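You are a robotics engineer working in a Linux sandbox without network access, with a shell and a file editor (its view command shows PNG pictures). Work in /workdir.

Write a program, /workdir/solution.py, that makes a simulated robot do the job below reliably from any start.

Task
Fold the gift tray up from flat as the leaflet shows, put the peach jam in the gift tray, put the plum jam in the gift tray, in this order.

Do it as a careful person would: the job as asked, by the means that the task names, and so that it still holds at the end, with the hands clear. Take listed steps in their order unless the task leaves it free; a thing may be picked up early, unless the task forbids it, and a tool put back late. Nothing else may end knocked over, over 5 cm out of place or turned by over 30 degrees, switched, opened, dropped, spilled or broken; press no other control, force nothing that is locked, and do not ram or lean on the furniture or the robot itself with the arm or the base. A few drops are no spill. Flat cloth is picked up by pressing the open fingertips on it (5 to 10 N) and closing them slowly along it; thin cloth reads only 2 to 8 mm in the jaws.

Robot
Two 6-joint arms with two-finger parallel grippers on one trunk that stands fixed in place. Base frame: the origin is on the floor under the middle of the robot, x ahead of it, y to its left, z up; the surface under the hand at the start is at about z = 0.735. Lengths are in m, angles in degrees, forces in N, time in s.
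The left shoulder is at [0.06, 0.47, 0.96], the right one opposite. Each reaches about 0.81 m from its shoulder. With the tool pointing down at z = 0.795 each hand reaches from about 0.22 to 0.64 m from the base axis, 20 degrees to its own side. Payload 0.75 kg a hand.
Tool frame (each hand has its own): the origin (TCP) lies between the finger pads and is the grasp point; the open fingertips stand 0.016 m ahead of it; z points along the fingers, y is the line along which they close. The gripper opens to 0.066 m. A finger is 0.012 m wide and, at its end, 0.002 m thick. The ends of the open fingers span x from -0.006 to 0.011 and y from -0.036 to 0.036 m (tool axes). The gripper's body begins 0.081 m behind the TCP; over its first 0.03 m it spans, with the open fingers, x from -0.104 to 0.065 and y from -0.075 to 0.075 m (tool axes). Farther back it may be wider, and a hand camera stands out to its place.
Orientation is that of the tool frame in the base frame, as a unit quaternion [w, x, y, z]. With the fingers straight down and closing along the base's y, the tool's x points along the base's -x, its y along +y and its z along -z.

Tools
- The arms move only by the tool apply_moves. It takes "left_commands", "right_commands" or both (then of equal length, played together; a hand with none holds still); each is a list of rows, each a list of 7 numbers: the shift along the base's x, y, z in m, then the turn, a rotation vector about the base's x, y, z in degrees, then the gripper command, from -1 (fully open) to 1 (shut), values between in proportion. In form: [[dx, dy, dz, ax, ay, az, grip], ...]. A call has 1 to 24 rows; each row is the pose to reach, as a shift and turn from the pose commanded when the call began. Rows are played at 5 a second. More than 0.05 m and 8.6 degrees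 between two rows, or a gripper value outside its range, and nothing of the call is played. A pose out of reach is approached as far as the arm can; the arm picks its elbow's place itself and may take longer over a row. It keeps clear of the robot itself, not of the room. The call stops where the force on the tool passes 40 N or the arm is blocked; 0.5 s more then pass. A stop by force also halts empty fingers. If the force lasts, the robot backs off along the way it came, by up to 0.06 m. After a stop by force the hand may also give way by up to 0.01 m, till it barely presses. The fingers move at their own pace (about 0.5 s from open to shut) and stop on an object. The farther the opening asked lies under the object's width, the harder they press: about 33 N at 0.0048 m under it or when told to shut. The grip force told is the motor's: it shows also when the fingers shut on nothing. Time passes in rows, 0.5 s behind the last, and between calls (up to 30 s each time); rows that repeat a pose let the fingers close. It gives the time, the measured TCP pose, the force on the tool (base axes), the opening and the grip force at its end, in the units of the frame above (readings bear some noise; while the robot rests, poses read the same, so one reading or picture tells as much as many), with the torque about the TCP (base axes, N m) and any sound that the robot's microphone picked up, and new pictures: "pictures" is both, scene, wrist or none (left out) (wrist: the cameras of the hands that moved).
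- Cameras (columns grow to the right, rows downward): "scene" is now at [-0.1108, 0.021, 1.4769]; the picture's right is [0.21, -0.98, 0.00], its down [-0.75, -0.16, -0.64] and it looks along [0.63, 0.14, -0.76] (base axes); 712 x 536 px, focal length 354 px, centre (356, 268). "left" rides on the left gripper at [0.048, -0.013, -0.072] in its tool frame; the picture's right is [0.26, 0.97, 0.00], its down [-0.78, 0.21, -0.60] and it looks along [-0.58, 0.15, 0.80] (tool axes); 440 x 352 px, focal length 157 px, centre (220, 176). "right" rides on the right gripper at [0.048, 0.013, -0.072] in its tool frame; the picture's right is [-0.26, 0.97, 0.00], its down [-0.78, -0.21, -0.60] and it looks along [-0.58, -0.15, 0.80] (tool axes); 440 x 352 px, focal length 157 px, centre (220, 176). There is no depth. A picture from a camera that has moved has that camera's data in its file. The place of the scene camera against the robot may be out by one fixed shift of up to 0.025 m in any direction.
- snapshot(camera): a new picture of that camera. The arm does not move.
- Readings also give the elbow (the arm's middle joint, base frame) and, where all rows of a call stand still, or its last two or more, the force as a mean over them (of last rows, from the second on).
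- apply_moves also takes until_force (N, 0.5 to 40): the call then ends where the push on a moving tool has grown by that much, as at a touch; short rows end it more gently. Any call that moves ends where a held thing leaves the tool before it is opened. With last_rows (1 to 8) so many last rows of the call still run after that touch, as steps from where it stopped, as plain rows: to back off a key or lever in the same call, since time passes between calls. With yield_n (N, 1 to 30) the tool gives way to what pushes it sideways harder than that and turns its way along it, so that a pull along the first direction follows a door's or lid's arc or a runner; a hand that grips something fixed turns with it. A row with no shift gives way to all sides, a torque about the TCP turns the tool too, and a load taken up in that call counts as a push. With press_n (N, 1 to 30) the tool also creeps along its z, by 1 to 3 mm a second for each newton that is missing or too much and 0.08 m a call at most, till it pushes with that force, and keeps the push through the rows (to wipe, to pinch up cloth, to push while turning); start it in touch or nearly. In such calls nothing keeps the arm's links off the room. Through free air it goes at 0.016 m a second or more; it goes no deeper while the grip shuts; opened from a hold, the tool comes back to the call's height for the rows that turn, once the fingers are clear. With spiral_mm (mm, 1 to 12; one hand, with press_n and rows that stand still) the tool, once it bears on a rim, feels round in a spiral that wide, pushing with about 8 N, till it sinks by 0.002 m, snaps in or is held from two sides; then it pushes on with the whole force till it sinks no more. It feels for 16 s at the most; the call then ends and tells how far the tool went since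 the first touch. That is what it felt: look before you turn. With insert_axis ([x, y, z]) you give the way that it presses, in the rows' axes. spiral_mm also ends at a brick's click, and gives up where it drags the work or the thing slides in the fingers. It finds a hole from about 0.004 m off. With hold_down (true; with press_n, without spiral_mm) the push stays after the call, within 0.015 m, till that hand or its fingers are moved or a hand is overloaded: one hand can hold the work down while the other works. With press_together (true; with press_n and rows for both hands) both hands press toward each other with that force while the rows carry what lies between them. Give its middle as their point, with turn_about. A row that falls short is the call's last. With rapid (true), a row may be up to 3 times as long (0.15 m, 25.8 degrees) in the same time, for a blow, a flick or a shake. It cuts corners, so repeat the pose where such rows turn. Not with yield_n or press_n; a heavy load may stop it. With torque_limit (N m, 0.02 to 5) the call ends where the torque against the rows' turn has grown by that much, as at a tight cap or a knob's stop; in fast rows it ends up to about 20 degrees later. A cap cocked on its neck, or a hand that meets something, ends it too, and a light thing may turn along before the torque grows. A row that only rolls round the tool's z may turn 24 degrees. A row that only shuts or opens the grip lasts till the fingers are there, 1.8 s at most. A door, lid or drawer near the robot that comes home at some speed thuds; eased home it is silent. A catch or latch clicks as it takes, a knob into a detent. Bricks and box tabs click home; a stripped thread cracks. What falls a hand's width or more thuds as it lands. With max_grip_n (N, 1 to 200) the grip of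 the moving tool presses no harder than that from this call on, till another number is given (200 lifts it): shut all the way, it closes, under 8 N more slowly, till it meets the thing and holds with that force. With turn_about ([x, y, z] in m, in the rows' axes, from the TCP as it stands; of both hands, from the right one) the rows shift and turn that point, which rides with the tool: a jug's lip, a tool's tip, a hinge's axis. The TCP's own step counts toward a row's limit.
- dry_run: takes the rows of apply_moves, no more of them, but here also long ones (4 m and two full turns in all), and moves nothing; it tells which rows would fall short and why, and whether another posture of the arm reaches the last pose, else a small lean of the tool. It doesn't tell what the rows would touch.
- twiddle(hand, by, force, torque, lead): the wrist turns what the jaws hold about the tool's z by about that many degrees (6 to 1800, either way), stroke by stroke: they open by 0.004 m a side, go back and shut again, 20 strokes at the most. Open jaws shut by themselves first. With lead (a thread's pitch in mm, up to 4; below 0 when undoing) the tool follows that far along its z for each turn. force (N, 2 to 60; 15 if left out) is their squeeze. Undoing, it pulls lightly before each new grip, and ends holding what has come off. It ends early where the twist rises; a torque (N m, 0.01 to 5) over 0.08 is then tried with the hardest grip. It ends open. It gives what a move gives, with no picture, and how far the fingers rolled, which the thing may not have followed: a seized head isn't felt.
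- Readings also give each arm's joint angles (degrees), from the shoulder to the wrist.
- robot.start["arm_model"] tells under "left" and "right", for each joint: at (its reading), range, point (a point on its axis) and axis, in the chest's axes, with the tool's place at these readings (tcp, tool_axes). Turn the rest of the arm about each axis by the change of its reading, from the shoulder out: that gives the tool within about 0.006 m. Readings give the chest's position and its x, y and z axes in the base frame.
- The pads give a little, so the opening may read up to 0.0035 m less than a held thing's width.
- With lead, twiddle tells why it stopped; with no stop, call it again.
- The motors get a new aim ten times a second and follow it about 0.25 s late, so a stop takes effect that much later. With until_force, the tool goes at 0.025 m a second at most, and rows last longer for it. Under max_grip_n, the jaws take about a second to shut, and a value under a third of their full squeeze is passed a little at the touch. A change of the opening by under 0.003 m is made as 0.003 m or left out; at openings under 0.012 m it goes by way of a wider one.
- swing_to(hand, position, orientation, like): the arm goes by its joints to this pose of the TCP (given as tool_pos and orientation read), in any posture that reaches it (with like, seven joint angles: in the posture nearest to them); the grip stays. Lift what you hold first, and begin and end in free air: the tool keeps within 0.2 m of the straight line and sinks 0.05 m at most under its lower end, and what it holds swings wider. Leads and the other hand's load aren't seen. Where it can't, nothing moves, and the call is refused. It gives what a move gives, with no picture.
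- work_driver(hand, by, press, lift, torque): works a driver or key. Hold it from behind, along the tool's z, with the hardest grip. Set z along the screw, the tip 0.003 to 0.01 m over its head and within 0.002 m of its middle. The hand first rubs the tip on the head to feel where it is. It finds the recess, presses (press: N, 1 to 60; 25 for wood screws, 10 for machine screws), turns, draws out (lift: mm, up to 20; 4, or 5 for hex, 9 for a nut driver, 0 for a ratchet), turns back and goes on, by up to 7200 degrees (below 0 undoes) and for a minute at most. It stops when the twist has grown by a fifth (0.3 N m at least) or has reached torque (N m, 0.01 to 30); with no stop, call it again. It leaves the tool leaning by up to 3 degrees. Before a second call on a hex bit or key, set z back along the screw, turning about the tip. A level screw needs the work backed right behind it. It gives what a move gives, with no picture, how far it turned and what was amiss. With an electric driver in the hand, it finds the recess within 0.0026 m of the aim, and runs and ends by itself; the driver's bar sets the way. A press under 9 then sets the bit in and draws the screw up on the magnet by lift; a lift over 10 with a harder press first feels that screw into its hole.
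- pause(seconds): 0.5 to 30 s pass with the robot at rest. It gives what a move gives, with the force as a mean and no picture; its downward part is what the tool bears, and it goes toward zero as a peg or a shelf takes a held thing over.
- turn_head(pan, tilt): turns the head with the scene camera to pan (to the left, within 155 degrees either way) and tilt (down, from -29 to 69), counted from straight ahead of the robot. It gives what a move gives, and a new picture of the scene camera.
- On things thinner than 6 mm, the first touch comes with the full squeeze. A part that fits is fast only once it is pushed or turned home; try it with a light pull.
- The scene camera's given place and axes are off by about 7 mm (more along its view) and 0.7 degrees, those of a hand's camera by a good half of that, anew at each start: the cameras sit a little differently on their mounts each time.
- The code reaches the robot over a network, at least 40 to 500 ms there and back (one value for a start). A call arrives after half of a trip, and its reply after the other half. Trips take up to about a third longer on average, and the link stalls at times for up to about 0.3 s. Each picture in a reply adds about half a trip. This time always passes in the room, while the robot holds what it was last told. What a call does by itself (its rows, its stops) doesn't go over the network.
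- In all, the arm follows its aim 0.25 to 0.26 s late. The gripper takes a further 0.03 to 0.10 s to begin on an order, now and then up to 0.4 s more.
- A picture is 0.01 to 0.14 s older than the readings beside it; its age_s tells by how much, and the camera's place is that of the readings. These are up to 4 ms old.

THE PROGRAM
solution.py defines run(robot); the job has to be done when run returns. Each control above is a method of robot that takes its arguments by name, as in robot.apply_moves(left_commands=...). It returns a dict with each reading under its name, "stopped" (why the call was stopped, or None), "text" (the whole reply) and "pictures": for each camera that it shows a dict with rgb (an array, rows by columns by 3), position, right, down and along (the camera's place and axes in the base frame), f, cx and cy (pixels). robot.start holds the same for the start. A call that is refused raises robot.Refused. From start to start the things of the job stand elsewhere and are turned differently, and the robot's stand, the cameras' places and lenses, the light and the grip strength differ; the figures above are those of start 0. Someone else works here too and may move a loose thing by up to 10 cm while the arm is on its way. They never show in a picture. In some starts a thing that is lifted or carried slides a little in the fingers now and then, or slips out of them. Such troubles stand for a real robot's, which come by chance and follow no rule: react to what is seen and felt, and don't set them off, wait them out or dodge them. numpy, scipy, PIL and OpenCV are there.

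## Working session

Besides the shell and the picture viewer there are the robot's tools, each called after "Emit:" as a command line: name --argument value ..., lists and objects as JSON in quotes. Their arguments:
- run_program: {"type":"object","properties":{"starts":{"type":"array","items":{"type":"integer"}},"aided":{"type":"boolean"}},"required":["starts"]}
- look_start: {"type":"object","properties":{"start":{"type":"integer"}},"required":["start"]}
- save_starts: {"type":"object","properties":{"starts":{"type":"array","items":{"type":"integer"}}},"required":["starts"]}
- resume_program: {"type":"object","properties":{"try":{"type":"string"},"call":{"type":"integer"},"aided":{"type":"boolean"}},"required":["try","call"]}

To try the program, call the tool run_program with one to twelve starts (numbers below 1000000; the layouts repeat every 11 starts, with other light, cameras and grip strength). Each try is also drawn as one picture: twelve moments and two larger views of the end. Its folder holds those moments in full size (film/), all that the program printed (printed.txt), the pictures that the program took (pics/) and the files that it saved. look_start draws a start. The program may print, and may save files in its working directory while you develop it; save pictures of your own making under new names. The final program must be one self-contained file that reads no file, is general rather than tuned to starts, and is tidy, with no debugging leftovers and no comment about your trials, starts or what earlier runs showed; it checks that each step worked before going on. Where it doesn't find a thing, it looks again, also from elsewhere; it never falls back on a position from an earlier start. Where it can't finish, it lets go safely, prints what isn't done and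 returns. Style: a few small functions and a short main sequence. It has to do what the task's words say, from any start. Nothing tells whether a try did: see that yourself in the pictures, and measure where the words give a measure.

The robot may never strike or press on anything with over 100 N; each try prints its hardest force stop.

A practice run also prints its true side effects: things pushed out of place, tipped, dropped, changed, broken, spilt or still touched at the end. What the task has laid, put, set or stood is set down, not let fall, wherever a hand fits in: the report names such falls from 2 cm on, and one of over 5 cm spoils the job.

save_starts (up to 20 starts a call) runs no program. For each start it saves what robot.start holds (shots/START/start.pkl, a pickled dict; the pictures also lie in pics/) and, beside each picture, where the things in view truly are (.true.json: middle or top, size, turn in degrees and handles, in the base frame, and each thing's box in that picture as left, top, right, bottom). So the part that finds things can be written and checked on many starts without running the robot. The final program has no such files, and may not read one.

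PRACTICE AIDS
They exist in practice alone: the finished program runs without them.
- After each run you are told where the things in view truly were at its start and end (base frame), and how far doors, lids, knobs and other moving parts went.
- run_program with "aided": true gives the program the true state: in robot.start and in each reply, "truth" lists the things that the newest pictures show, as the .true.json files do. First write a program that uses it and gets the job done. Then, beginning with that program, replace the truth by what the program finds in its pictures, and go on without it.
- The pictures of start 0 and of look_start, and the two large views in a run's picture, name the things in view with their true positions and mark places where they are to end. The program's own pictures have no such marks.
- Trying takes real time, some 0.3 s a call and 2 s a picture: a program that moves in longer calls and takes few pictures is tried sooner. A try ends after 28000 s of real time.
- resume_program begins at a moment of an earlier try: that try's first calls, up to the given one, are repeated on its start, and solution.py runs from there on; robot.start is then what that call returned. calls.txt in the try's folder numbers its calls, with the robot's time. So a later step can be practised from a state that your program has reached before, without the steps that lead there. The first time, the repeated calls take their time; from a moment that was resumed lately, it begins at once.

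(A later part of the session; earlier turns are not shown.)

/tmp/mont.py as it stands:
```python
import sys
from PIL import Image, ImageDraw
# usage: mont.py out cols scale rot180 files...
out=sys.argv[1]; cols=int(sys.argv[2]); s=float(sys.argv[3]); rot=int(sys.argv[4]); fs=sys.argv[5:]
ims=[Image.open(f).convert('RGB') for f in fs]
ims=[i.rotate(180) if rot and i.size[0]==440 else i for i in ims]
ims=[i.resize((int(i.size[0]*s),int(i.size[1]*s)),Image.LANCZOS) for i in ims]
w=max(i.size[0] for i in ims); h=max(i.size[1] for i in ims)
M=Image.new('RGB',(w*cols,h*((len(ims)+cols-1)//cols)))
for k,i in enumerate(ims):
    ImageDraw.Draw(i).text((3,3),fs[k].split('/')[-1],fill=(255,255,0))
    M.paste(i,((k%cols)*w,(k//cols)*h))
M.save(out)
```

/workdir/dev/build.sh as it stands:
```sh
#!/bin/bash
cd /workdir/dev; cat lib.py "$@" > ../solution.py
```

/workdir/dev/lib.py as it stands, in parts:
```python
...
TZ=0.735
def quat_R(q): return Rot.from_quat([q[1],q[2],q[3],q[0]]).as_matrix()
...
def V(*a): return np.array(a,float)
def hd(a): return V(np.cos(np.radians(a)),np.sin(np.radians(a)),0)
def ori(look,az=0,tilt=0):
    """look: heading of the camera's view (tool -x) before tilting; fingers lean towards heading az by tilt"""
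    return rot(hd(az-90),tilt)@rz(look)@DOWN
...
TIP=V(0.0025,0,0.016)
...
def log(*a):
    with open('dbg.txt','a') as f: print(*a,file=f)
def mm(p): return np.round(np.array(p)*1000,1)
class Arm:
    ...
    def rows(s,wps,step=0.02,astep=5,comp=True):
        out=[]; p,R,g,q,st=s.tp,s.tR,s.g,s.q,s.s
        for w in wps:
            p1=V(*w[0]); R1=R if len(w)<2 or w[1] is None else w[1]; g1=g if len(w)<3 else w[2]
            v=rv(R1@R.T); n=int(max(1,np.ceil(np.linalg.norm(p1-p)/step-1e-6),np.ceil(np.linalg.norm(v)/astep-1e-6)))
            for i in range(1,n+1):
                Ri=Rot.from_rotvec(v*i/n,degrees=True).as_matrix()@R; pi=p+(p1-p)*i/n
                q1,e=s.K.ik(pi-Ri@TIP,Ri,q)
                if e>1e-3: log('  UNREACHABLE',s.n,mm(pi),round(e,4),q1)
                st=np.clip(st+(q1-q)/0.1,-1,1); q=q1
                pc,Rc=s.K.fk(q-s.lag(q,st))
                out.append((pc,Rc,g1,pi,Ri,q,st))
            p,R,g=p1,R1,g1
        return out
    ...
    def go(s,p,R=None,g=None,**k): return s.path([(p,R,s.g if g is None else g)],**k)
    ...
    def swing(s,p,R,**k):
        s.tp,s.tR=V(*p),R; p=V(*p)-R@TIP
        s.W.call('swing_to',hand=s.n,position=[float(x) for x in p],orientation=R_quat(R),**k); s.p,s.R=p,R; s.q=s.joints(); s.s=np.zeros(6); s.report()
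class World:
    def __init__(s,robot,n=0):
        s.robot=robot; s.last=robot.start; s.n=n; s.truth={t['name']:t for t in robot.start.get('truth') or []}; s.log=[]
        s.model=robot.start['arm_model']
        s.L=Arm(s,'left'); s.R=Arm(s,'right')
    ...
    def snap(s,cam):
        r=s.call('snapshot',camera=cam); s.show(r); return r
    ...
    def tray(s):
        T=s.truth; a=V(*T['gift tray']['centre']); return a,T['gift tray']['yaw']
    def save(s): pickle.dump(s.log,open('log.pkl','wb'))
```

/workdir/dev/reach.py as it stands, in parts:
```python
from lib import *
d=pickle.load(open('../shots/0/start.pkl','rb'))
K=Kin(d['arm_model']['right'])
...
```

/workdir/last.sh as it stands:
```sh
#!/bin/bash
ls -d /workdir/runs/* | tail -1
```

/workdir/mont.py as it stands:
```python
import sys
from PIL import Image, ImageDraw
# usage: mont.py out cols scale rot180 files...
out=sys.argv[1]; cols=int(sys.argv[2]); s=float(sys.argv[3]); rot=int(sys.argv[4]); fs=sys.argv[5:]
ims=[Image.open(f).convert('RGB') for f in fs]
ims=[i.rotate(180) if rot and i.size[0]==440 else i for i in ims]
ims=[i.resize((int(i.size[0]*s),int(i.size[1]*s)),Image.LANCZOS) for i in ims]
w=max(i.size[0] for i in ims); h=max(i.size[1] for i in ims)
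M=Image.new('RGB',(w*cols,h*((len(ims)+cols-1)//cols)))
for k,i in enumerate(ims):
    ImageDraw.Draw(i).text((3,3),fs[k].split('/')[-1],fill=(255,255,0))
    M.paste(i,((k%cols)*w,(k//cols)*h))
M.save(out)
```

Emit:
run_program --starts '[0]' --aided true

```text
start 0: the program ran to its end; ended at 50 s after 31 calls; force stops 0; side effects: gift tray is still touched; picture: runs/005_start0/film.png
truly, at the start (base frame, m): gift tray middle [0.42, -0.012, 0.736], turned -66.0 degrees; peach jam middle [0.559, 0.241, 0.782], turned 71.0 degrees; gift tray inside top [0.423, -0.01, 0.738], turned -66.0 degrees; plum jam middle [0.461, 0.292, 0.782], turned 51.0 degrees; gift tray front wall middle [0.344, -0.047, 0.736], turned to -0.0 degrees (shut 90.0, open 0.0); gift tray right front ear middle [0.393, -0.15, 0.736], turned to -0.0 degrees (shut 90.0, open 0.0); gift tray left front ear middle [0.298, 0.058, 0.736], turned to -0.0 degrees (shut 90.0, open 0.0); gift tray right outer wall middle [0.469, -0.121, 0.736], turned to 0.0 degrees (shut 90.0, open 0.0); gift tray left outer wall middle [0.37, 0.097, 0.736], turned to 0.0 degrees (shut 90.0, open 0.0); gift tray right wall top middle [0.482, -0.148, 0.736], turned to -0.0 degrees (shut 90.0, open 0.0); gift tray back wall middle [0.495, 0.022, 0.736], turned to -0.0 degrees (shut 90.0, open 0.0); gift tray left wall top middle [0.358, 0.124, 0.736], turned to -0.0 degrees (shut 90.0, open 0.0); gift tray right inner wall middle [0.494, -0.175, 0.736], turned to -0.0 degrees (shut 90.0, open 0.0); gift tray right back ear middle [0.542, -0.083, 0.736], turned to -0.0 degrees (shut 90.0, open 0.0); gift tray left back ear middle [0.447, 0.126, 0.736], turned to 0.0 degrees (shut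 90.0, open 0.0); gift tray left inner wall middle [0.345, 0.151, 0.736], turned to -0.0 degrees (shut 90.0, open 0.0)
truly, at the end (base frame, m): gift tray middle [0.434, -0.014, 0.736], turned -64.0 degrees; peach jam middle [0.559, 0.241, 0.782], turned 71.0 degrees; gift tray inside top [0.437, -0.012, 0.738], turned -64.0 degrees; plum jam middle [0.461, 0.292, 0.782], turned 51.0 degrees; gift tray left outer wall middle [0.382, 0.094, 0.737], turned to 0.0 degrees (shut 90.0, open 0.0); gift tray back wall middle [0.509, 0.022, 0.737], turned to 0.1 degrees (shut 90.0, open 0.0); gift tray left back ear middle [0.458, 0.125, 0.737], turned to 0.0 degrees (shut 90.0, open 0.0); gift tray left wall top middle [0.369, 0.121, 0.737], turned to -0.0 degrees (shut 90.0, open 0.0); gift tray front wall middle [0.359, -0.05, 0.736], turned to 0.0 degrees (shut 90.0, open 0.0); gift tray left front ear middle [0.31, 0.054, 0.737], turned to 0.2 degrees (shut 90.0, open 0.0); gift tray right front ear middle [0.409, -0.153, 0.737], turned to 0.1 degrees (shut 90.0, open 0.0); gift tray left inner wall middle [0.356, 0.148, 0.737], turned to -0.0 degrees (shut 90.0, open 0.0); gift tray right outer wall middle [0.485, -0.122, 0.737], turned to 0.2 degrees (shut 90.0, open 0.0); gift tray right back ear middle [0.557, -0.082, 0.737], turned to -0.0 degrees (shut 90.0, open 0.0); gift tray right wall top middle [0.498, -0.149, 0.737], turned to -0.0 degrees (shut 90.0, open 0.0); gift tray right inner wall middle [0.511, -0.176, 0.737], turned to -0.0 degrees (shut 90.0, open 0.0)
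truly, parts that move: gift tray front wall turns from 90 (shut) to 0 (open) degrees: -0 at the start, -0.1 to 0.1 on the way, 0 at the end; gift tray right front ear turns from 90 (shut) to 0 (open) degrees: -0 at the start, -0 to 0.2 on the way, 0.1 at the end; gift tray left front ear turns from 90 (shut) to 0 (open) degrees: -0 at the start, -0 to 0.2 on the way, 0.2 at the end; gift tray right outer wall turns from 90 (shut) to 0 (open) degrees: 0 at the start, 0 to 0.2 on the way, 0.2 at the end; gift tray left outer wall turns from 90 (shut) to 0 (open) degrees: 0 at the start, 0 to 0 on the way, 0 at the end; gift tray right wall top turns from 90 (shut) to 0 (open) degrees: -0 at the start, -0 to -0 on the way, -0 at the end; gift tray back wall turns from 90 (shut) to 0 (open) degrees: -0 at the start, -0 to 0.1 on the way, 0.1 at the end; gift tray left wall top turns from 90 (shut) to 0 (open) degrees: -0 at the start, -0 to -0 on the way, -0 at the end
```

```bash
cd $(/workdir/last.sh); cat dbg.txt; ls p*.png; python3 /workdir/mont.py /tmp/v/a.png 4 1 1 p*right.png p*left.png
```

```text
#1 r aim [ 300. -200.  850.] d [-0.1  3.  10.4] da [1.3 0.1 0.2] F [ 5.1  8.7 -2.4] w 0.0
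#2 l aim [417.9  41.8 835. ] d [-1.2 -0.3  7.6] da [-0.8 -0.1 -0.1] F [-6.5  7.8  3. ] w 0.0
#3 l aim [417.9  41.8 760. ] d [-1.8  0.3  4.8] da [-0.8 -0.2 -0.2] F [-6.6  7.6  5.6] w 0.0
#4 l aim [417.9  41.8 750. ] d [-0.8 -0.9  4.6] da [-0.8 -0.  -0.2] F [-6.4  6.7  5.7] w 0.0
#5 l aim [417.9  41.8 740. ] d [-0.4 -1.   5.1] da [-0.8 -0.2 -0.1] F [-4.9  6.1  6.2] w 0.0
#6 l aim [417.9  41.8 730. ] d [ 0.1 -2.5  7.5] da [-1.1 -0.4 -0.2] F [-5.5  7.7  9.3] w 0.0
#7 l aim [417.9  41.8 720. ] d [ 3.8 -6.8 17.5] da [-2.  -1.1 -0.2] F [-8.1 10.3 18.2] w 0.0
   TRUTH [0.424, -0.017, 0.736] -66.0 0 bw:0.1 fw:0.1 lbe:0 lfe:0 liw:-0 low:0 lwt:-0 rbe:0 rfe:0 riw:-0 row:0.1 rwt:-0
  UNREACHABLE right [ 312.9 -103.5  795. ] 0.0045 [ 64.1111  22.0741 119.0927 -52.7273  23.837  175.    ]
#8 r aim [ 312.9 -103.5  795. ] d [ 1.4  1.6 14.2] da [-0.7 -1.8  0.5] F [-2.9 -8.8  3.3] w 0.0
  UNREACHABLE right [ 312.9 -103.5  777.5] 0.0258 [ 64.111   24.8121 119.242  -58.3337  22.2006 175.    ]
  UNREACHABLE right [ 312.9 -103.5  760. ] 0.0491 [ 64.1112  27.6511 119.1897 -64.5409  20.8662 175.    ]
#9 r aim [ 312.9 -103.5  760. ] d [ 0.5  3.7 14.3] da [-5.9 -4.2 11.5] F [-0.5  3.   3.4] w 0.0
  UNREACHABLE right [ 312.9 -103.5  750. ] 0.0632 [ 64.1114  29.3135 119.0693 -68.3104  20.2493 175.    ]
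#10 r aim [ 312.9 -103.5  750. ] d [ 0.9  3.4 12.3] da [-7.7 -4.8 15.1] F [-2.7 -3.3  3.7] w 0.0
  UNREACHABLE right [ 312.9 -103.5  740. ] 0.0776 [ 64.1118  31.0019 118.8833 -72.1975  19.7416 175.    ]
#11 r aim [ 312.9 -103.5  740. ] d [ 1.9  1.5 11. ] da [-9.9 -6.  18.4] F [-2.7 -6.4  5.6] w 0.0
  UNREACHABLE right [ 312.9 -103.5  730. ] 0.0923 [ 64.1124  32.7138 118.6319 -76.1572  19.3433 175.    ]
#12 r aim [ 312.9 -103.5  730. ] d [ 0.6  2.6 11.4] da [-11.4  -6.7  22.3] F [-3.7 -4.4  5. ] w 0.0
  UNREACHABLE right [ 312.9 -103.5  725. ] 0.0997 [ 64.1128  33.5778 118.4818 -78.1488  19.1847 175.    ]
#13 r aim [ 312.9 -103.5  725. ] d [-0.1  2.4 10.6] da [-12.3  -6.8  24.2] F [-2.7 -5.1  4.9] w 0.0
   TRUTH [0.425, -0.018, 0.736] -66.0 0 bw:0.1 fw:0.1 lbe:0 lfe:0 liw:-0 low:0 lwt:-0 rbe:0 rfe:0 riw:-0 row:0.1 rwt:-0
   TRUTH [0.425, -0.018, 0.736] -66.0 0 bw:0.1 fw:0.1 lbe:0 lfe:0 liw:-0 low:0 lwt:-0 rbe:0 rfe:0 riw:-0 row:0.1 rwt:-0
  UNREACHABLE right [ 316.4 -101.9  725.5] 0.0943 [ 63.7268  33.7575 117.8269 -77.0393  19.1089 175.    ]
  UNREACHABLE right [ 319.8 -100.4  726. ] 0.0889 [ 63.347   33.9425 117.1649 -75.9083  19.0434 175.    ]
  UNREACHABLE right [323.2 -98.9 726.5] 0.0835 [ 62.9732  34.1329 116.4959 -74.7574  18.9885 175.    ]
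  UNREACHABLE right [326.6 -97.4 727. ] 0.078 [ 62.6054  34.3287 115.8198 -73.5881  18.9447 175.    ]
#14 r aim [326.6 -97.4 727. ] d [-0.1  0.9  9.2] da [-9.7 -5.3 18.6] F [-4.8 -7.1  5.4] w 0.0
   TRUTH [0.425, -0.018, 0.736] -66.0 0 bw:0.1 fw:0.1 lbe:0 lfe:0 liw:-0 low:0 lwt:-0 rbe:0 rfe:0 riw:-0 row:0.1 rwt:-0
  UNREACHABLE right [331.2 -95.3 727. ] 0.0715 [ 62.1241  34.7088 114.8874 -72.2564  18.876  175.    ]
  UNREACHABLE right [335.8 -93.3 727. ] 0.065 [ 61.6529  35.0962 113.9428 -70.8906  18.824  175.    ]
#15 r aim [335.8 -93.3 727. ] d [-3.3 -0.3  9. ] da [-8.3 -4.4 15.6] F [-11.6 -15.9  13.9] w 0.0
   TRUTH [0.426, -0.017, 0.736] -65.0 0 bw:0.1 fw:-0.1 lbe:0 lfe:0.1 liw:-0 low:0 lwt:-0 rbe:0 rfe:0.1 riw:-0 row:0.2 rwt:-0
  UNREACHABLE right [340.3 -91.2 727. ] 0.0583 [ 61.1915  35.491  112.9858 -69.4935  18.7894 175.    ]
  UNREACHABLE right [344.9 -89.2 727. ] 0.0517 [ 60.7397  35.8932 112.0162 -68.0685  18.7728 175.    ]
#16 r aim [344.9 -89.2 727. ] d [-4.6 -0.5  9.5] da [-6.7 -3.9 12.6] F [-14.3 -18.2  14. ] w 0.0
   TRUTH [0.433, -0.013, 0.736] -65.0 0 bw:0.1 fw:-0.1 lbe:0 lfe:0.2 liw:-0 low:0 lwt:-0 rbe:0 rfe:0.2 riw:-0 row:0.2 rwt:-0
  UNREACHABLE right [344.7 -89.3 731. ] 0.0467 [ 60.7579  35.2394 112.1676 -66.7072  18.9749 175.    ]
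  UNREACHABLE right [344.5 -89.4 734.9] 0.0418 [ 60.7761  34.5885 112.3091 -65.3581  19.1909 175.    ]
  UNREACHABLE right [344.4 -89.5 738.9] 0.0369 [ 60.7943  33.9409 112.4407 -64.0231  19.4206 175.    ]
  UNREACHABLE right [344.2 -89.5 742.8] 0.0321 [ 60.8126  33.2965 112.5623 -62.7042  19.6641 175.    ]
#17 r aim [344.2 -89.5 742.8] d [ 0.6 -1.4  8.4] da [-4.5 -2.6  7.2] F [ 4.7  8.1 -8.3] w 0.0
   TRUTH [0.434, -0.013, 0.736] -64.0 0 bw:0.1 fw:-0 lbe:0 lfe:0.2 liw:-0 low:0 lwt:-0 rbe:0 rfe:0.2 riw:-0 row:0.2 rwt:-0
  UNREACHABLE right [345.1 -89.1 746.6] 0.026 [ 60.7217  32.7877 112.4331 -61.1473  19.919  175.    ]
  UNREACHABLE right [346.  -88.7 750.4] 0.0201 [ 60.6312  32.2853 112.294  -59.6232  20.1907 175.    ]
#18 r aim [346.  -88.7 750.4] d [1.2 0.1 9.9] da [-2.5 -2.2  4. ] F [-1.2 -1.1 -6.8] w 0.0
   TRUTH [0.434, -0.013, 0.736] -64.0 0 bw:0.1 fw:-0 lbe:0 lfe:0.2 liw:-0 low:0 lwt:-0 rbe:0 rfe:0.2 riw:-0 row:0.2 rwt:-0
  UNREACHABLE right [347.7 -88.  753.9] 0.0137 [ 60.471   31.9095 111.9852 -58.0411  20.465  175.    ]
  UNREACHABLE right [349.3 -87.3 757.3] 0.0074 [ 60.3121  31.5418 111.667  -56.4987  20.7564 175.    ]
  UNREACHABLE right [351.  -86.5 760.8] 0.0014 [ 60.1543  31.1822 111.3393 -54.9972  21.0646 175.    ]
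#19 r aim [351.  -86.5 760.8] d [ 1.2  0.3 10. ] da [-0.4 -1.  -0.8] F [-1.1 -1.7 -7.3] w 0.0
   TRUTH [0.434, -0.013, 0.736] -64.0 0 bw:0.1 fw:-0 lbe:0 lfe:0.2 liw:-0 low:0 lwt:-0 rbe:0 rfe:0.2 riw:-0 row:0.2 rwt:-0
#20 r aim [358.2 -83.3 769.5] d [ 1.2  0.3 10. ] da [-0.3 -1.2 -0.5] F [-0.8 -1.8 -7.6] w 0.0
   TRUTH [0.434, -0.013, 0.736] -64.0 0 bw:0.1 fw:-0 lbe:0 lfe:0.2 liw:-0 low:0 lwt:-0 rbe:0 rfe:0.1 riw:-0 row:0.2 rwt:-0
   TRUTH [0.434, -0.013, 0.736] -64.0 0 bw:0.1 fw:-0 lbe:0 lfe:0.2 liw:-0 low:0 lwt:-0 rbe:0 rfe:0.1 riw:-0 row:0.2 rwt:-0
#21 r aim [370.6 -77.8 777.3] d [0.6 0.1 9.1] da [-0.2 -1.1 -0.8] F [ -6.5 -10.3   3.2] w 0.0
   TRUTH [0.434, -0.013, 0.736] -64.0 0 bw:0.1 fw:-0 lbe:0 lfe:0.2 liw:-0 low:0 lwt:-0 rbe:0 rfe:0.1 riw:-0 row:0.2 rwt:-0
#22 r aim [384.7 -71.5 780. ] d [ 0.7 -0.6  8.4] da [-0.1 -1.1 -0.9] F [-6.3 -9.8  2.6] w 0.0
   TRUTH [0.434, -0.013, 0.736] -64.0 0 bw:0.1 fw:-0 lbe:0 lfe:0.2 liw:-0 low:0 lwt:-0 rbe:0 rfe:0.1 riw:-0 row:0.2 rwt:-0
   TRUTH [0.434, -0.013, 0.736] -64.0 0 bw:0.1 fw:-0 lbe:0 lfe:0.2 liw:-0 low:0 lwt:-0 rbe:0 rfe:0.1 riw:-0 row:0.2 rwt:-0
#23 r aim [398.7 -65.3 777.3] d [ 0.3 -1.1  9. ] da [-0.1 -1.1 -0.9] F [ -7.2 -10.5   2.7] w 0.0
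   TRUTH [0.434, -0.014, 0.736] -64.0 0 bw:0.1 fw:-0 lbe:0 lfe:0.2 liw:-0 low:0 lwt:-0 rbe:0 rfe:0.1 riw:-0 row:0.2 rwt:-0
#24 r aim [326.6 -97.4 795. ] d [ 2.3 -1.9 10.4] da [-0.2 -1.3 -0.6] F [ 5.6  6.9 -6.4] w 0.0
   TRUTH [0.434, -0.014, 0.736] -64.0 0 bw:0.1 fw:-0 lbe:0 lfe:0.2 liw:-0 low:0 lwt:-0 rbe:0 rfe:0.1 riw:-0 row:0.2 rwt:-0
   TRUTH [0.434, -0.014, 0.736] -64.0 0 bw:0.1 fw:0 lbe:0 lfe:0.2 liw:-0 low:0 lwt:-0 rbe:-0 rfe:0.1 riw:-0 row:0.2 rwt:-0
p007_left.png
p013_right.png
p013_scene.png
p014_right.png
p015_right.png
p016_right.png
p017_right.png
p018_right.png
p019_right.png
p020_right.png
p020_scene.png
p021_right.png
p022_right.png
p022_scene.png
p023_right.png
p024_right.png
p024_scene.png
p025_scene.png
```

View /tmp/v/a.png

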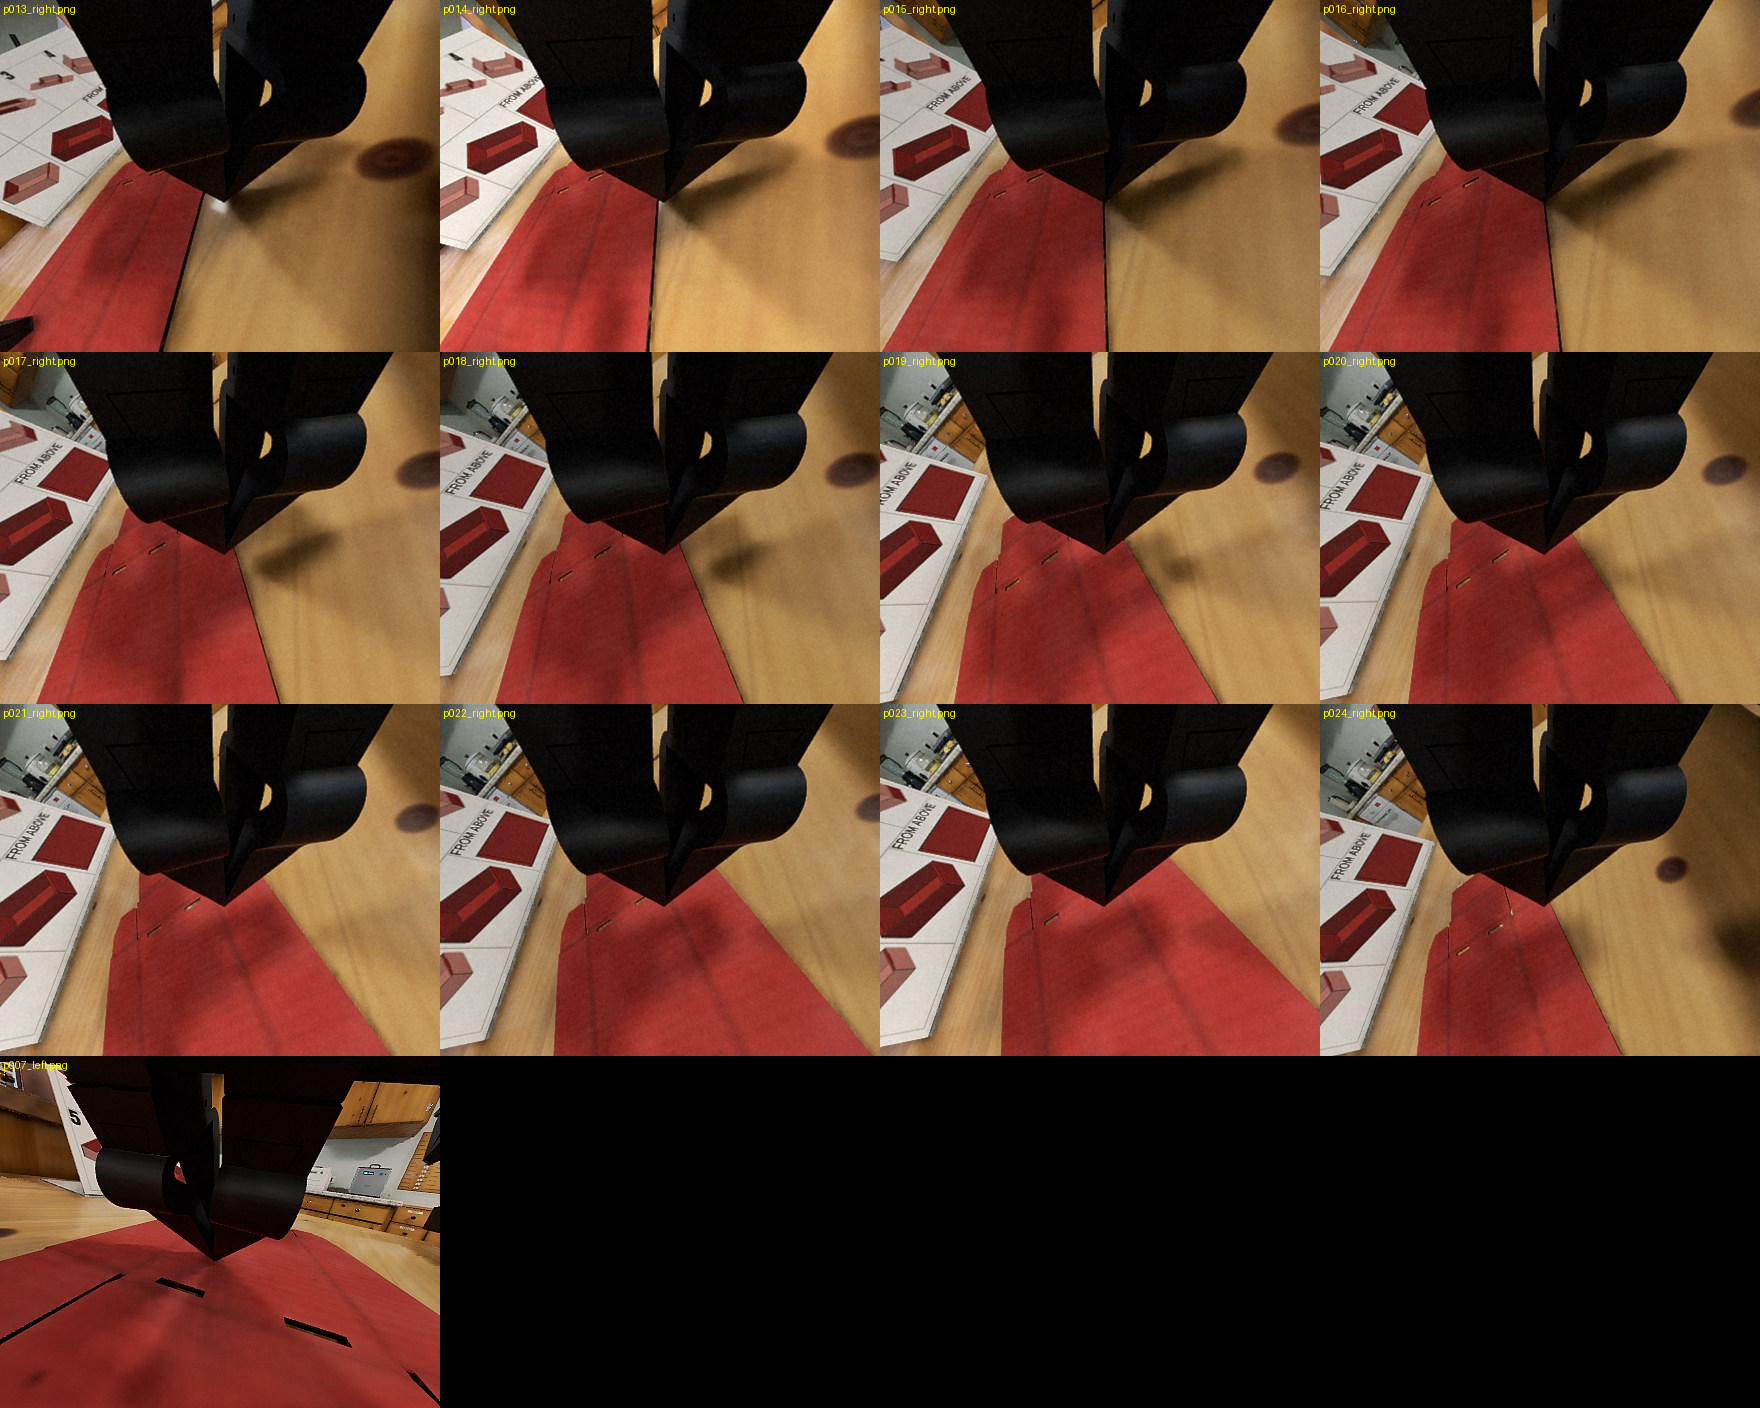

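```bash
cd /workdir/dev; python3 - <<'E'
s=open('lib.py').read()
s=s.replace("if e>1e-3: log('  UNREACHABLE',s.n,mm(pi),round(e,4),q1)","if e>1e-3: log('  UNREACHABLE',s.n,mm(pi),round(e,4),q1); raise RuntimeError('unreachable')")
s=s.replace("s.model=robot.start['arm_model']","s.model=robot.start.get('arm_model') or MODEL")
import pickle
m=pickle.load(open('../shots/0/start.pkl','rb'))['arm_model']
s=s.replace("TIP=V(","MODEL=%r\nTIP=V("%m)
s+='''
def frame(W):
    c,yaw=W.tray(); c[2]=TZ
    return c,yaw
def TF(c,yaw):
    u,v,z=hd(yaw),hd(yaw+90),V(0,0,1)
    return lambda a,b,h:V(c[0],c[1],TZ)+(a*u+b*v+h*z)/1000
def wrap(a,m=360): return (a+m/2)%m-m/2
'''
open('lib.py','w').write(s)
E
cat > e4.py <<'E'
def run(robot):
    W=World(robot); L,R=W.L,W.R
    c,yaw=frame(W); T=TF(c,yaw)
    L.swing([0.33,0.30,0.95],ori(-30)); R.swing([0.38,-0.08,0.85],ori(yaw+90))
    R.go(T(25,0,30),ori(yaw+90),free=True)
    for h in (10,0,-10): R.go(T(25,0,h))
    W.snap('right')
    T2=TF([0.39,-0.05],0)
    R.go(T2(25,0,-10),ori(90),step=0.01,astep=4,pictures='wrist')
    R.go(T2(25,0,60),pictures='both')
    R.go(T2(0,-135,60),ori(0),g=1,free=True)
    c,yaw=frame(W); T=TF(c,yaw)
    oL=ori(-50,-60,30)
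    L.go(T(0,20,100),oL,g=1,free=True)
    L.go(T(0,20,25),free=True)
    for h in (5,-15): L.go(T(0,20,h))
    W.snap('left')
E
./build.sh e4.py
```

```text
(no output)
```

Emit:
run_program --starts '[0]' --aided true

```text
start 0: the program ran to its end; ended at 24 s after 15 calls; force stops 0; side effects: gift tray is still touched; picture: runs/006_start0/film.png
truly, at the start (base frame, m): gift tray middle [0.42, -0.012, 0.736], turned -66.0 degrees; peach jam middle [0.559, 0.241, 0.782], turned 71.0 degrees; gift tray inside top [0.423, -0.01, 0.738], turned -66.0 degrees; plum jam middle [0.461, 0.292, 0.782], turned 51.0 degrees; gift tray front wall middle [0.344, -0.047, 0.736], turned to -0.0 degrees (shut 90.0, open 0.0); gift tray right front ear middle [0.393, -0.15, 0.736], turned to -0.0 degrees (shut 90.0, open 0.0); gift tray left front ear middle [0.298, 0.058, 0.736], turned to -0.0 degrees (shut 90.0, open 0.0); gift tray right outer wall middle [0.469, -0.121, 0.736], turned to 0.0 degrees (shut 90.0, open 0.0); gift tray left outer wall middle [0.37, 0.097, 0.736], turned to 0.0 degrees (shut 90.0, open 0.0); gift tray right wall top middle [0.482, -0.148, 0.736], turned to -0.0 degrees (shut 90.0, open 0.0); gift tray back wall middle [0.495, 0.022, 0.736], turned to -0.0 degrees (shut 90.0, open 0.0); gift tray left wall top middle [0.358, 0.124, 0.736], turned to -0.0 degrees (shut 90.0, open 0.0); gift tray right inner wall middle [0.494, -0.175, 0.736], turned to -0.0 degrees (shut 90.0, open 0.0); gift tray right back ear middle [0.542, -0.083, 0.736], turned to -0.0 degrees (shut 90.0, open 0.0); gift tray left back ear middle [0.447, 0.126, 0.736], turned to 0.0 degrees (shut 90.0, open 0.0); gift tray left inner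 wall middle [0.345, 0.151, 0.736], turned to -0.0 degrees (shut 90.0, open 0.0)
truly, at the end (base frame, m): gift tray middle [0.431, -0.001, 0.736], turned -64.0 degrees; peach jam middle [0.559, 0.241, 0.782], turned 71.0 degrees; gift tray inside top [0.434, 0.001, 0.738], turned -64.0 degrees; plum jam middle [0.461, 0.292, 0.782], turned 51.0 degrees; gift tray back wall middle [0.505, 0.036, 0.737], turned to 0.1 degrees (shut 90.0, open 0.0); gift tray right front ear middle [0.409, -0.14, 0.737], turned to 0.0 degrees (shut 90.0, open 0.0); gift tray front wall middle [0.356, -0.038, 0.737], turned to 0.1 degrees (shut 90.0, open 0.0); gift tray left outer wall middle [0.377, 0.106, 0.737], turned to 0.0 degrees (shut 90.0, open 0.0); gift tray right outer wall middle [0.484, -0.108, 0.737], turned to 0.0 degrees (shut 90.0, open 0.0); gift tray left back ear middle [0.453, 0.138, 0.737], turned to 0.2 degrees (shut 90.0, open 0.0); gift tray right back ear middle [0.555, -0.067, 0.737], turned to 0.0 degrees (shut 90.0, open 0.0); gift tray right wall top middle [0.498, -0.135, 0.737], turned to -0.0 degrees (shut 90.0, open 0.0); gift tray right inner wall middle [0.511, -0.161, 0.737], turned to -0.0 degrees (shut 90.0, open 0.0); gift tray left wall top middle [0.364, 0.133, 0.737], turned to 0.0 degrees (shut 90.0, open 0.0); gift tray left front ear middle [0.307, 0.065, 0.737], turned to 0.0 degrees (shut 90.0, open 0.0); gift tray left inner wall middle [0.351, 0.159, 0.737], turned to -0.0 degrees (shut 90.0, open 0.0)
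truly, parts that move: gift tray front wall turns from 90 (shut) to 0 (open) degrees: -0 at the start, -0 to 0.1 on the way, 0.1 at the end; gift tray right front ear turns from 90 (shut) to 0 (open) degrees: -0 at the start, -0 to -0 on the way, 0 at the end; gift tray left front ear turns from 90 (shut) to 0 (open) degrees: -0 at the start, -0 to -0 on the way, 0 at the end; gift tray right outer wall turns from 90 (shut) to 0 (open) degrees: 0 at the start, 0 to 0 on the way, 0 at the end; gift tray left outer wall turns from 90 (shut) to 0 (open) degrees: 0 at the start, 0 to 0.2 on the way, 0 at the end; gift tray right wall top turns from 90 (shut) to 0 (open) degrees: -0 at the start, -0 to -0 on the way, -0 at the end; gift tray back wall turns from 90 (shut) to 0 (open) degrees: -0 at the start, -0 to 0.1 on the way, 0.1 at the end; gift tray left wall top turns from 90 (shut) to 0 (open) degrees: -0 at the start, -0 to -0 on the way, 0 at the end
```

```bash
cd $(/workdir/last.sh); pwd; cat dbg.txt; tail -3 calls.txt
```

```text
/workdir/runs/006_start0
#1 l aim [330. 300. 950.] d [ 0.4  1.4 -9.3] da [1.1 1.7 0.5] F [ 9.2 -5.2  1. ] w 0.066
#2 r aim [380. -80. 850.] d [-0.9  0.4 -0.7] da [-0.3  0.2 -0.2] F [1.9 2.6 4.4] w 0.066
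#3 r aim [430.2 -34.8 765. ] d [-1.  -1.2 -2.1] da [-0.2  0.2 -0.1] F [-14.9 -16.6   2.3] w 0.066
#4 r aim [430.2 -34.8 745. ] d [-0.5 -1.2 -2. ] da [-0.   0.1 -0.1] F [2.2 4.9 2.9] w 0.066
#5 r aim [430.2 -34.8 735. ] d [-1.3 -2.   2.1] da [-0.2  0.3  0. ] F [-12.1 -13.7  10.4] w 0.0656
#6 r aim [430.2 -34.8 725. ] d [ 3.   3.4 11.7] da [ 0.6 -0.2  0.2] F [-13.3 -15.9  18.9] w 0.066
   TRUTH [0.424, -0.006, 0.736] -66.0 0 bw:0.1 fw:0.1 lbe:0 lfe:0 liw:-0 low:0.2 lwt:-0 rbe:0 rfe:0 riw:-0 row:0 rwt:-0
#7 r aim [415. -50. 725.] d [ 6.8  2.7 12.5] da [ 0.6 -1.1 -0.8] F [ 9.9 10.2  1.3] w 0.066
   TRUTH [0.429, 0.004, 0.736] -63.0 0 bw:0.1 fw:0.1 lbe:0.2 lfe:0 liw:-0 low:0 lwt:0 rbe:0 rfe:0 riw:-0 row:0 rwt:-0
#8 r aim [415. -50. 795.] d [-0.4  0.1 -1.6] da [-0.  -0.2  0.2] F [-1.6 -2.3 -6. ] w 0.066
   TRUTH [0.427, 0.004, 0.736] -64.0 0 bw:0.1 fw:0.1 lbe:0.2 lfe:0 liw:-0 low:0 lwt:0 rbe:0 rfe:0 riw:-0 row:0 rwt:-0
#9 r aim [ 390. -185.  795.] d [-0.6 -0.  -3. ] da [0.  0.2 0.1] F [10.   9.5 -5.2] w 0.0
#10 l aim [445.   12.8 835. ] d [-0.9  0.3 -0. ] da [ 0.4  0.3 -0.1] F [-8.2  9.9  2.2] w 0.0
#11 l aim [445.   12.8 760. ] d [-1.8  0.5 -0.9] da [0.4 0.4 0.1] F [-1.3  1.7  4. ] w 0.0
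#12 l aim [445.   12.8 740. ] d [ 0.3 -0.7  1.2] da [0.  0.  0.2] F [-9.1  9.8  4.3] w 0.0
#13 l aim [445.   12.8 720. ] d [ 4.7 -5.5 14.9] da [-1.3 -1.2  0.1] F [-9.7 10.6 15.7] w 0.0
   TRUTH [0.431, -0.001, 0.736] -64.0 0 bw:0.1 fw:0.1 lbe:0.2 lfe:0 liw:-0 low:0 lwt:0 rbe:0 rfe:0 riw:-0 row:0 rwt:-0
13 23.4 s apply_moves
14 24.2 s apply_moves
15 24.3 s snapshot
```

```bash
cd /workdir/dev; cat > vis.py <<'E'
import cv2
from scipy import ndimage
CARD=0.003
def sym(half): return [(u,v) for u,v in half]+[(u,-v) for u,v in half[::-1]]
# panel outlines in mm: first number runs away from the crease, second along it
FLOOR=np.array([(93.2,56.5),(-93.2,56.5),(-93.2,-56.5),(93.2,-56.5)])
WALL=np.array(sym([(0,90.5),(53.5,90.5)]))
EAR=np.array([(0,2.5),(46,2.5),(49.5,6),(49.5,36),(26,51.5),(0,51.5)])
OUTER=np.array(sym([(0,57),(53.1,57)]))
TOP=np.array(sym([(0,53.5),(6.8,53.5)]))
INNER=np.array(sym([(0,53.5),(51.5,53.5)]))
SLOT=np.array([(84.4,18.3),(84.4,41.7),(88.6,41.7),(88.6,18.3)])
# state: x, y, yaw, walls (v+, v-), ears (u+v+, u+v-, u-v+, u-v-), outer, top, inner of u+, then of u-
def turn(a,b,deg):
    c,s=np.cos(np.radians(deg)),np.sin(np.radians(deg)); return c*a+s*b,c*b-s*a
def panels(st):
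    """each panel: origin, axis away from the crease, axis along it, inner normal, outline"""
    u,v,z=hd(st[2]),hd(st[2]+90),V(0,0,1); c=V(st[0],st[1],TZ+CARD/2); out=[(c,u,v,z,FLOOR)]
    for j,sv in enumerate((1,-1)):
        o=c+sv*v*0.0565; a,n=turn(sv*v,z,st[3+j]); out.append((o,a,u,n,WALL))
        for i,su in enumerate((1,-1)):
            e,m=turn(su*u,n,st[5+2*i+j]); out.append((o+su*u*0.09,e,a,m,EAR))
    for i,su in enumerate((1,-1)):
        o,a,n=c+su*u*0.0932,su*u,z
        for k,shape in enumerate((OUTER,TOP,INNER)):
            a,n=turn(a,n,st[9+3*i+k]); out.append((o,a,v,n,shape)); o=o+a*shape[:,0].max()/1000
    return out
def project(pic,P):
    d=P-pic['position']; z=np.maximum(d@pic['along'],0.01)
    return np.stack([pic['cx']-0.5+pic['f']*(d@pic['right'])/z,pic['cy']-0.5+pic['f']*(d@pic['down'])/z],-1)
def moved(pic,c,about=None):
    """the picture with its camera shifted by c[:3] and turned by c[3:] (degrees) about a point"""
    R=Rot.from_rotvec(c[3:],degrees=True).as_matrix(); o=pic['position'] if about is None else about
    return dict(pic,position=o+c[:3]+R@(pic['position']-o),**{k:R@pic[k] for k in('right','down','along')})
def redness(rgb):
    im=cv2.GaussianBlur(rgb.astype('f4'),(0,0),0.6)
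    r,g,b=im[...,0],im[...,1],im[...,2]
    return r-1.9*g+0.45*b, (r-g)/(r+g+8), r
def sample(im,p): return ndimage.map_coordinates(im,[p[...,1],p[...,0]],order=1,mode='nearest')
def samples(step=4.0):
    S=[]
    for k,(o,a,b,n,shape) in enumerate(panels(np.zeros(15))):
        loops=[(shape,1)]+([(SLOT*[su,sv],-1) for su in(1,-1) for sv in(1,-1)] if k==0 else [])
        for poly,sg in loops:
            mid=poly.mean(0)
            for p,q in zip(poly,np.roll(poly,-1,0)):
                L=np.linalg.norm(q-p); t=(q-p)/L; nrm=V(t[1],-t[0]); nrm*=np.sign(nrm@(p-mid))*sg
                if sg<0 and L<6: continue
                for s in np.arange(2.5,L-2,step): S.append((k,*(p+t*s),*t,*nrm,sg))
    return np.array(S)
EDGE=samples()
def frames(st): return np.array([p[:4] for p in panels(st)])
def place(F,S,xy,side):
    f=F[S[:,0].astype(int)]
    return f[:,0]+(xy[:,:1]*f[:,1]+xy[:,1:]*f[:,2])/1000+side[:,None]*f[:,3]*CARD/2
def silhouette(pic,st,grow=0):
    m=np.zeros(pic['rgb'].shape[:2],'u1')
    for o,a,b,n,shape in panels(st):
        P=o+(shape[:,:1]*a+shape[:,1:]*b)/1000+n*CARD/2*np.sign((pic['position']-o)@n)
        if ((P-pic['position'])@pic['along']).min()>0.012: cv2.fillConvexPoly(m,np.round(project(pic,P)*16).astype('i4'),1,shift=4)
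    return m
def covered(pic,st,P,skip):
    """whether the rays to P meet a panel other than skip; also whether they do so in front of P"""
    d=P-pic['position']; any_=np.zeros(len(P),bool); front=any_.copy()
    for k,(o,a,b,n,shape) in enumerate(panels(st)):
        o=o+n*CARD/2*np.sign((pic['position']-o)@n)
        t=((o-pic['position'])@n)/(d@n+1e-12); h=pic['position']+t[:,None]*d-o
        xy=np.stack([h@a,h@b],-1)*1000; e=np.roll(shape,-1,0)-shape
        cr=(e[:,0]*(xy[:,1:]-shape[:,1])-e[:,1]*(xy[:,:1]-shape[:,0]))/np.linalg.norm(e,axis=1)
        hit=((cr>-0.3).all(1)|(cr<0.3).all(1))&(t>0)&(skip!=k)
        any_|=hit; front|=hit&(t<0.99)
    return any_,front
def matches(pic,st,reach):
    """outline points of the model and where the card's edge is seen along their normals"""
    if 'red' not in pic: pic['red']=redness(pic['rgb'])
    lin,ratio,bright=pic['red']; H,Wd=lin.shape
    F=frames(st); S=EDGE; f=F[S[:,0].astype(int)]
    side=np.sign(((pic['position']-f[:,0])*f[:,3]).sum(1))
    P=place(F,S,S[:,1:3],side); p=project(pic,P)
    t=project(pic,place(F,S,S[:,1:3]+S[:,3:5],side))-p; out=project(pic,place(F,S,S[:,1:3]+S[:,5:7],side))-p
    n=np.stack([t[:,1],-t[:,0]],-1)/(np.linalg.norm(t,axis=1,keepdims=True)+1e-9); w=(n*out).sum(1); n*=np.sign(w)[:,None]; w=np.abs(w)
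    ok=(p[:,0]>3)&(p[:,0]<Wd-4)&(p[:,1]>3)&(p[:,1]<H-4)&((P-pic['position'])@pic['along']>0.02)&(w>0.08)
    slot=S[:,7]<0
    ok&=np.where(slot,(w>0.55)&(reach<4),True)
    for gap in (1.0,3.0,6.0):
        ok&=~covered(pic,st,place(F,S,S[:,1:3]+S[:,5:7]*gap,side),S[:,0])[0]
    S,side,p,n=S[ok],side[ok],p[ok],n[ok]
    r=np.arange(-reach-2.5,reach+2.51,0.5); line=p[:,None]+r[:,None]*n[:,None]
    L,Q,B=sample(lin,line),sample(ratio,line),sample(bright,line)
    card=(Q>0.36)&(B>45); other=(Q<0.3)&(B>55)
    m=len(r)-10; idx=np.arange(m)+5
    good=card[:,idx-3]&card[:,idx-5]&~card[:,idx+3]&(other[:,idx+3]|other[:,idx+5]|(S[:,7:8]<0))
    slope=L[:,idx-1]-L[:,idx+1]; score=np.where(good,slope/(1+(r[idx]/reach)**2),0)
    j=score.argmax(1); i=np.arange(len(j)); found=score[i,j]>8
    win=(j+5)[:,None]+np.arange(-3,4); g=np.maximum(L[i[:,None],win-1]-L[i[:,None],win+1],0)**2
    off=(g*r[win]).sum(1)/(g.sum(1)+1e-9)
    return S[found],side[found],(p+off[:,None]*n)[found],n[found],len(S)
def fit(pics,st0,st_sd,cam0,cam_sd,reaches=(14,10,6,4,3,2.5),about=None):
    """Gauss-Newton fit of the tray's state and of each camera's correction, with priors"""
    x0=np.r_[st0,np.ravel(cam0)].astype(float); sd=np.r_[st_sd,np.ravel(cam_sd)].astype(float); free=np.flatnonzero(sd>0); x=x0.copy()
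    eps=np.r_[1e-4,1e-4,[.05]*13,([1e-4]*3+[.05]*3)*len(pics)]
    about=about or [None]*len(pics)
    for p in pics:
        if 'red' not in p: p['red']=redness(p['rgb'])
    cam=lambda x,i:moved(pics[i],x[15+6*i:21+6*i],about[i])
    for reach in reaches:
        M=[matches(cam(x,i),x[:15],reach) for i in range(len(pics))]
        def res(x):
            F=frames(x[:15])
            return np.concatenate([((project(cam(x,i),place(F,S,S[:,1:3],side))-q)*n).sum(1) for i,(S,side,q,n,_) in enumerate(M)])
        r=res(x); J=np.array([(res(x+eps*(np.arange(len(x))==k))-r)/eps[k] for k in free]).T.reshape(len(r),len(free))
        dx=np.zeros(len(free))
        for scale in (reach/1.5,reach/2.5,reach/4,reach/4):
            w=1/(1+((r+J@dx)/scale)**2)/max(reach/2,1.5)**2
            A=(J.T*w)@J+np.diag(sd[free]**-2); dx=-np.linalg.solve(A,(J.T*w)@r+(x-x0)[free]/sd[free]**2)
        x[free]+=dx; r=res(x)
    err=np.zeros(len(x)); err[free]=np.sqrt(np.diag(np.linalg.inv(A)))
    return dict(st=x[:15],cam=x[15:].reshape(-1,6),sd=err,good=int((np.abs(r)<1).sum()),of=sum(m[4] for m in M),rms=float(np.sqrt(np.mean(np.minimum(r**2,1)))) if len(r) else 1.0,pics=[cam(x,i) for i in range(len(pics))],M=M,r=r)
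def overlay(pic,st,M=None,s=2):
    im=cv2.resize(pic['rgb'],None,fx=s,fy=s,interpolation=cv2.INTER_CUBIC)
    for o,a,b,n,shape in panels(st):
        P=o+(shape[:,:1]*a+shape[:,1:]*b)/1000+n*CARD/2*np.sign((pic['position']-o)@n)
        if ((P-pic['position'])@pic['along']).min()>0.012: cv2.polylines(im,[np.round(((project(pic,P)+.5)*s-.5)*16).astype('i4')],True,(0,255,255),1,cv2.LINE_AA,4)
    if M is not None:
        for q in M[2]: cv2.circle(im,tuple(np.round((q+.5)*s-.5).astype(int).tolist()),1,(0,255,0),-1)
    return im
E
cat > t1.py <<'E'
exec(open('lib.py').read()); exec(open('vis.py').read())
import time
log_=pickle.load(open('../runs/003_start0/log.pkl','rb'))
def rect(pic,c,yaw,z=0.738,res=0.00025,U=0.215,Vv=0.12):
    u,v=np.meshgrid(np.arange(-U,U,res)+res/2,np.arange(Vv,-Vv,-res)-res/2)
    P=np.array([c[0],c[1],z])+u[...,None]*hd(yaw)+v[...,None]*hd(yaw+90); p=project(pic,P).astype('f4')
    return cv2.remap(pic['rgb'],p[...,0],p[...,1],cv2.INTER_CUBIC),((P-pic['position'])@pic['along'])
st=np.r_[0.4197,-0.012,-65.6,np.zeros(12)]
acc=0;ws=0;ov=[]
for r in log_:
    for c,p in r['pictures'].items():
        if c=='scene': continue
        tip=V(*r[c+'_tool_pos'])+quat_R(r[c+'_orientation'])@TIP
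        t=time.time(); f=fit([p],st,np.zeros(15),[np.zeros(6)],[[.01]*3+[4]*3],about=[tip],reaches=(20,14,10,6,4,3,2.5))
        print(c,mm(tip),np.round(r[c+'_joint angles']),'dtip',mm(f['cam'][0,:3]),'rot',np.round(f['cam'][0,3:],1),'sd',mm(f['sd'][15:18]),f['good'],f['of'],round(f['rms'],2),round(time.time()-t,2))
        ov.append(overlay(f['pics'][0],st,f['M'][0]))
        if f['good']>80:
            im,d=rect(f['pics'][0],st[:2],st[2]); w=(cv2.erode((im.max(2)>75).astype('u1'),np.ones((25,25)))/np.maximum(d,.02)**6)[...,None]
            acc=acc+im*w; ws=ws+w
acc=acc+acc[::-1]; ws=ws+ws[::-1]; acc=acc+acc[:,::-1]; ws=ws+ws[:,::-1]
im=(acc/(ws+1e-9)).astype('u1')[:480,860:]
im=cv2.resize(im,None,fx=2,fy=2,interpolation=cv2.INTER_CUBIC)
for k in range(0,216,10): cv2.line(im,(k*8,0),(k*8,960),(255,255,255) if k%50==0 else (0,0,0),1)
for k in range(0,121,10): cv2.line(im,(0,960-k*8),(1720,960-k*8),(255,255,255) if k%50==0 else (0,0,0),1)
Image.fromarray(im).save('/tmp/v/a.png')
E
python3 t1.py
```

```text
right [358.2 -32.7 924.3] [55. 38.  0. 56.  0. 86. 32.] dtip [-3.7 -8.   0.3] rot [-0.9  0.7 -3.2] sd [1.5 1.6 0.9] 224 298 0.44 0.07
right [357.2 -51.7 852.8] [54. 38.  0. 69.  0. 74. 30.] dtip [-2.3 -6.2  0.3] rot [-1.   0.9 -3.1] sd [0.6 0.8 0.6] 200 312 0.49 0.07
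right [ 356.3 -132.3  812.5] [48. 30.  0. 92.  1. 59. 24.] dtip [-2.  -3.5  0.9] rot [-1.3  1.4 -3.3] sd [0.6 0.8 0.9] 169 248 0.41 0.07
right [377.7 -24.2 814.5] [54. 48.  0. 60.  1. 72. 30.] dtip [-2.3 -7.   0.5] rot [-1.1  1.  -3.3] sd [0.5 0.6 0.4] 181 283 0.46 0.06
right [413.4 -65.2 830.6] [ 49.  46.   0.  59.  -1.  77. 115.] dtip [-0.6 -2.6  0.3] rot [-1.   0.7 -3.1] sd [1.9 1.2 0.7] 134 170 0.38 0.06
right [416.9 -63.7 849.7] [ 48.  46.   0.  56.   1.  80. -65.] dtip [-0.3 -8.4  1.7] rot [-1.2  1.1 -3.2] sd [1.3 0.8 0.6] 168 239 0.5 0.06
right [417.2 -63.1 837. ] [ 47.  28.   0.  96.  11.  29. -16.] dtip [-0.7 -4.4 -4.1] rot [-0.1  2.8 -2.4] sd [0.9 0.5 0.4] 166 208 0.48 0.06
right [417.3 -64.5 837.1] [47. 28.  0. 97.  5. 27. 79.] dtip [ 1.5 -0.2 -1. ] rot [-0.4  3.2 -2.7] sd [1.6 1.2 1.1] 153 190 0.34 0.07
right [415.7 -66.6 836.7] [ 48.  28.   0.  97.   3.  29. 146.] dtip [ 0.5 -3.1 -2.2] rot [-0.   1.6 -2.7] sd [0.9 0.9 0.4] 161 235 0.55 0.06
right [ 349.9 -297.2  900.8] [ 30.   3.   0. 115.   1.  63.  30.] dtip [-3.9 -0.8  3.4] rot [-1.1  2.2 -3.5] sd [2.7 2.5 2.8] 140 156 0.42 0.06
right [ 349.7 -299.1  900.9] [ 30.   3.   0. 115.   1.  63.  29.] dtip [-5.2 -0.3  3.5] rot [-1.2  2.  -3.6] sd [3.2 3.  3.8] 106 157 0.37 0.06
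right [ 349.4 -299.4  900.9] [ 30.   3.   0. 115.   1.  63.  29.] dtip [-8.3  3.8 -4.7] rot [-1.1  0.5 -3.9] sd [3.2 3.1 6.2] 86 156 0.29 0.06
right [ 348.4 -299.8  901.1] [ 30.   3.   0. 115.   1.  63.  29.] dtip [-8.2  3.8 -4.5] rot [-1.2  0.4 -3.9] sd [3.8 3.2 6.3] 72 157 0.31 0.06
left [358.8  33.4 920.1] [56. 38.  0. 56. -1. 86. 80.] dtip [-10.1  -9.2  11.3] rot [-2.4  0.3  1.6] sd [1.6 1.3 0.8] 227 308 0.5 0.07
left [356.8  63.  832.2] [54. 38.  0. 74. -1. 70. 78.] dtip [ -7.9 -11.6  11.8] rot [-2.3  0.5  2.3] sd [1.  0.9 0.7] 143 221 0.51 0.06
left [414.9   3.1 831.8] [52. 36.  0. 83.  2. 33. -3.] dtip [-10.3   6.6  11.5] rot [-3.3  1.   2.1] sd [1.5 2.7 0.5] 148 170 0.29 0.06
left [416.9   6.  830.4] [52. 36.  0. 84. -0. 33. 89.] dtip [-4.7 -4.9 15.3] rot [-2.8  1.4  2.2] sd [1.2 0.7 0.4] 152 216 0.43 0.06
```

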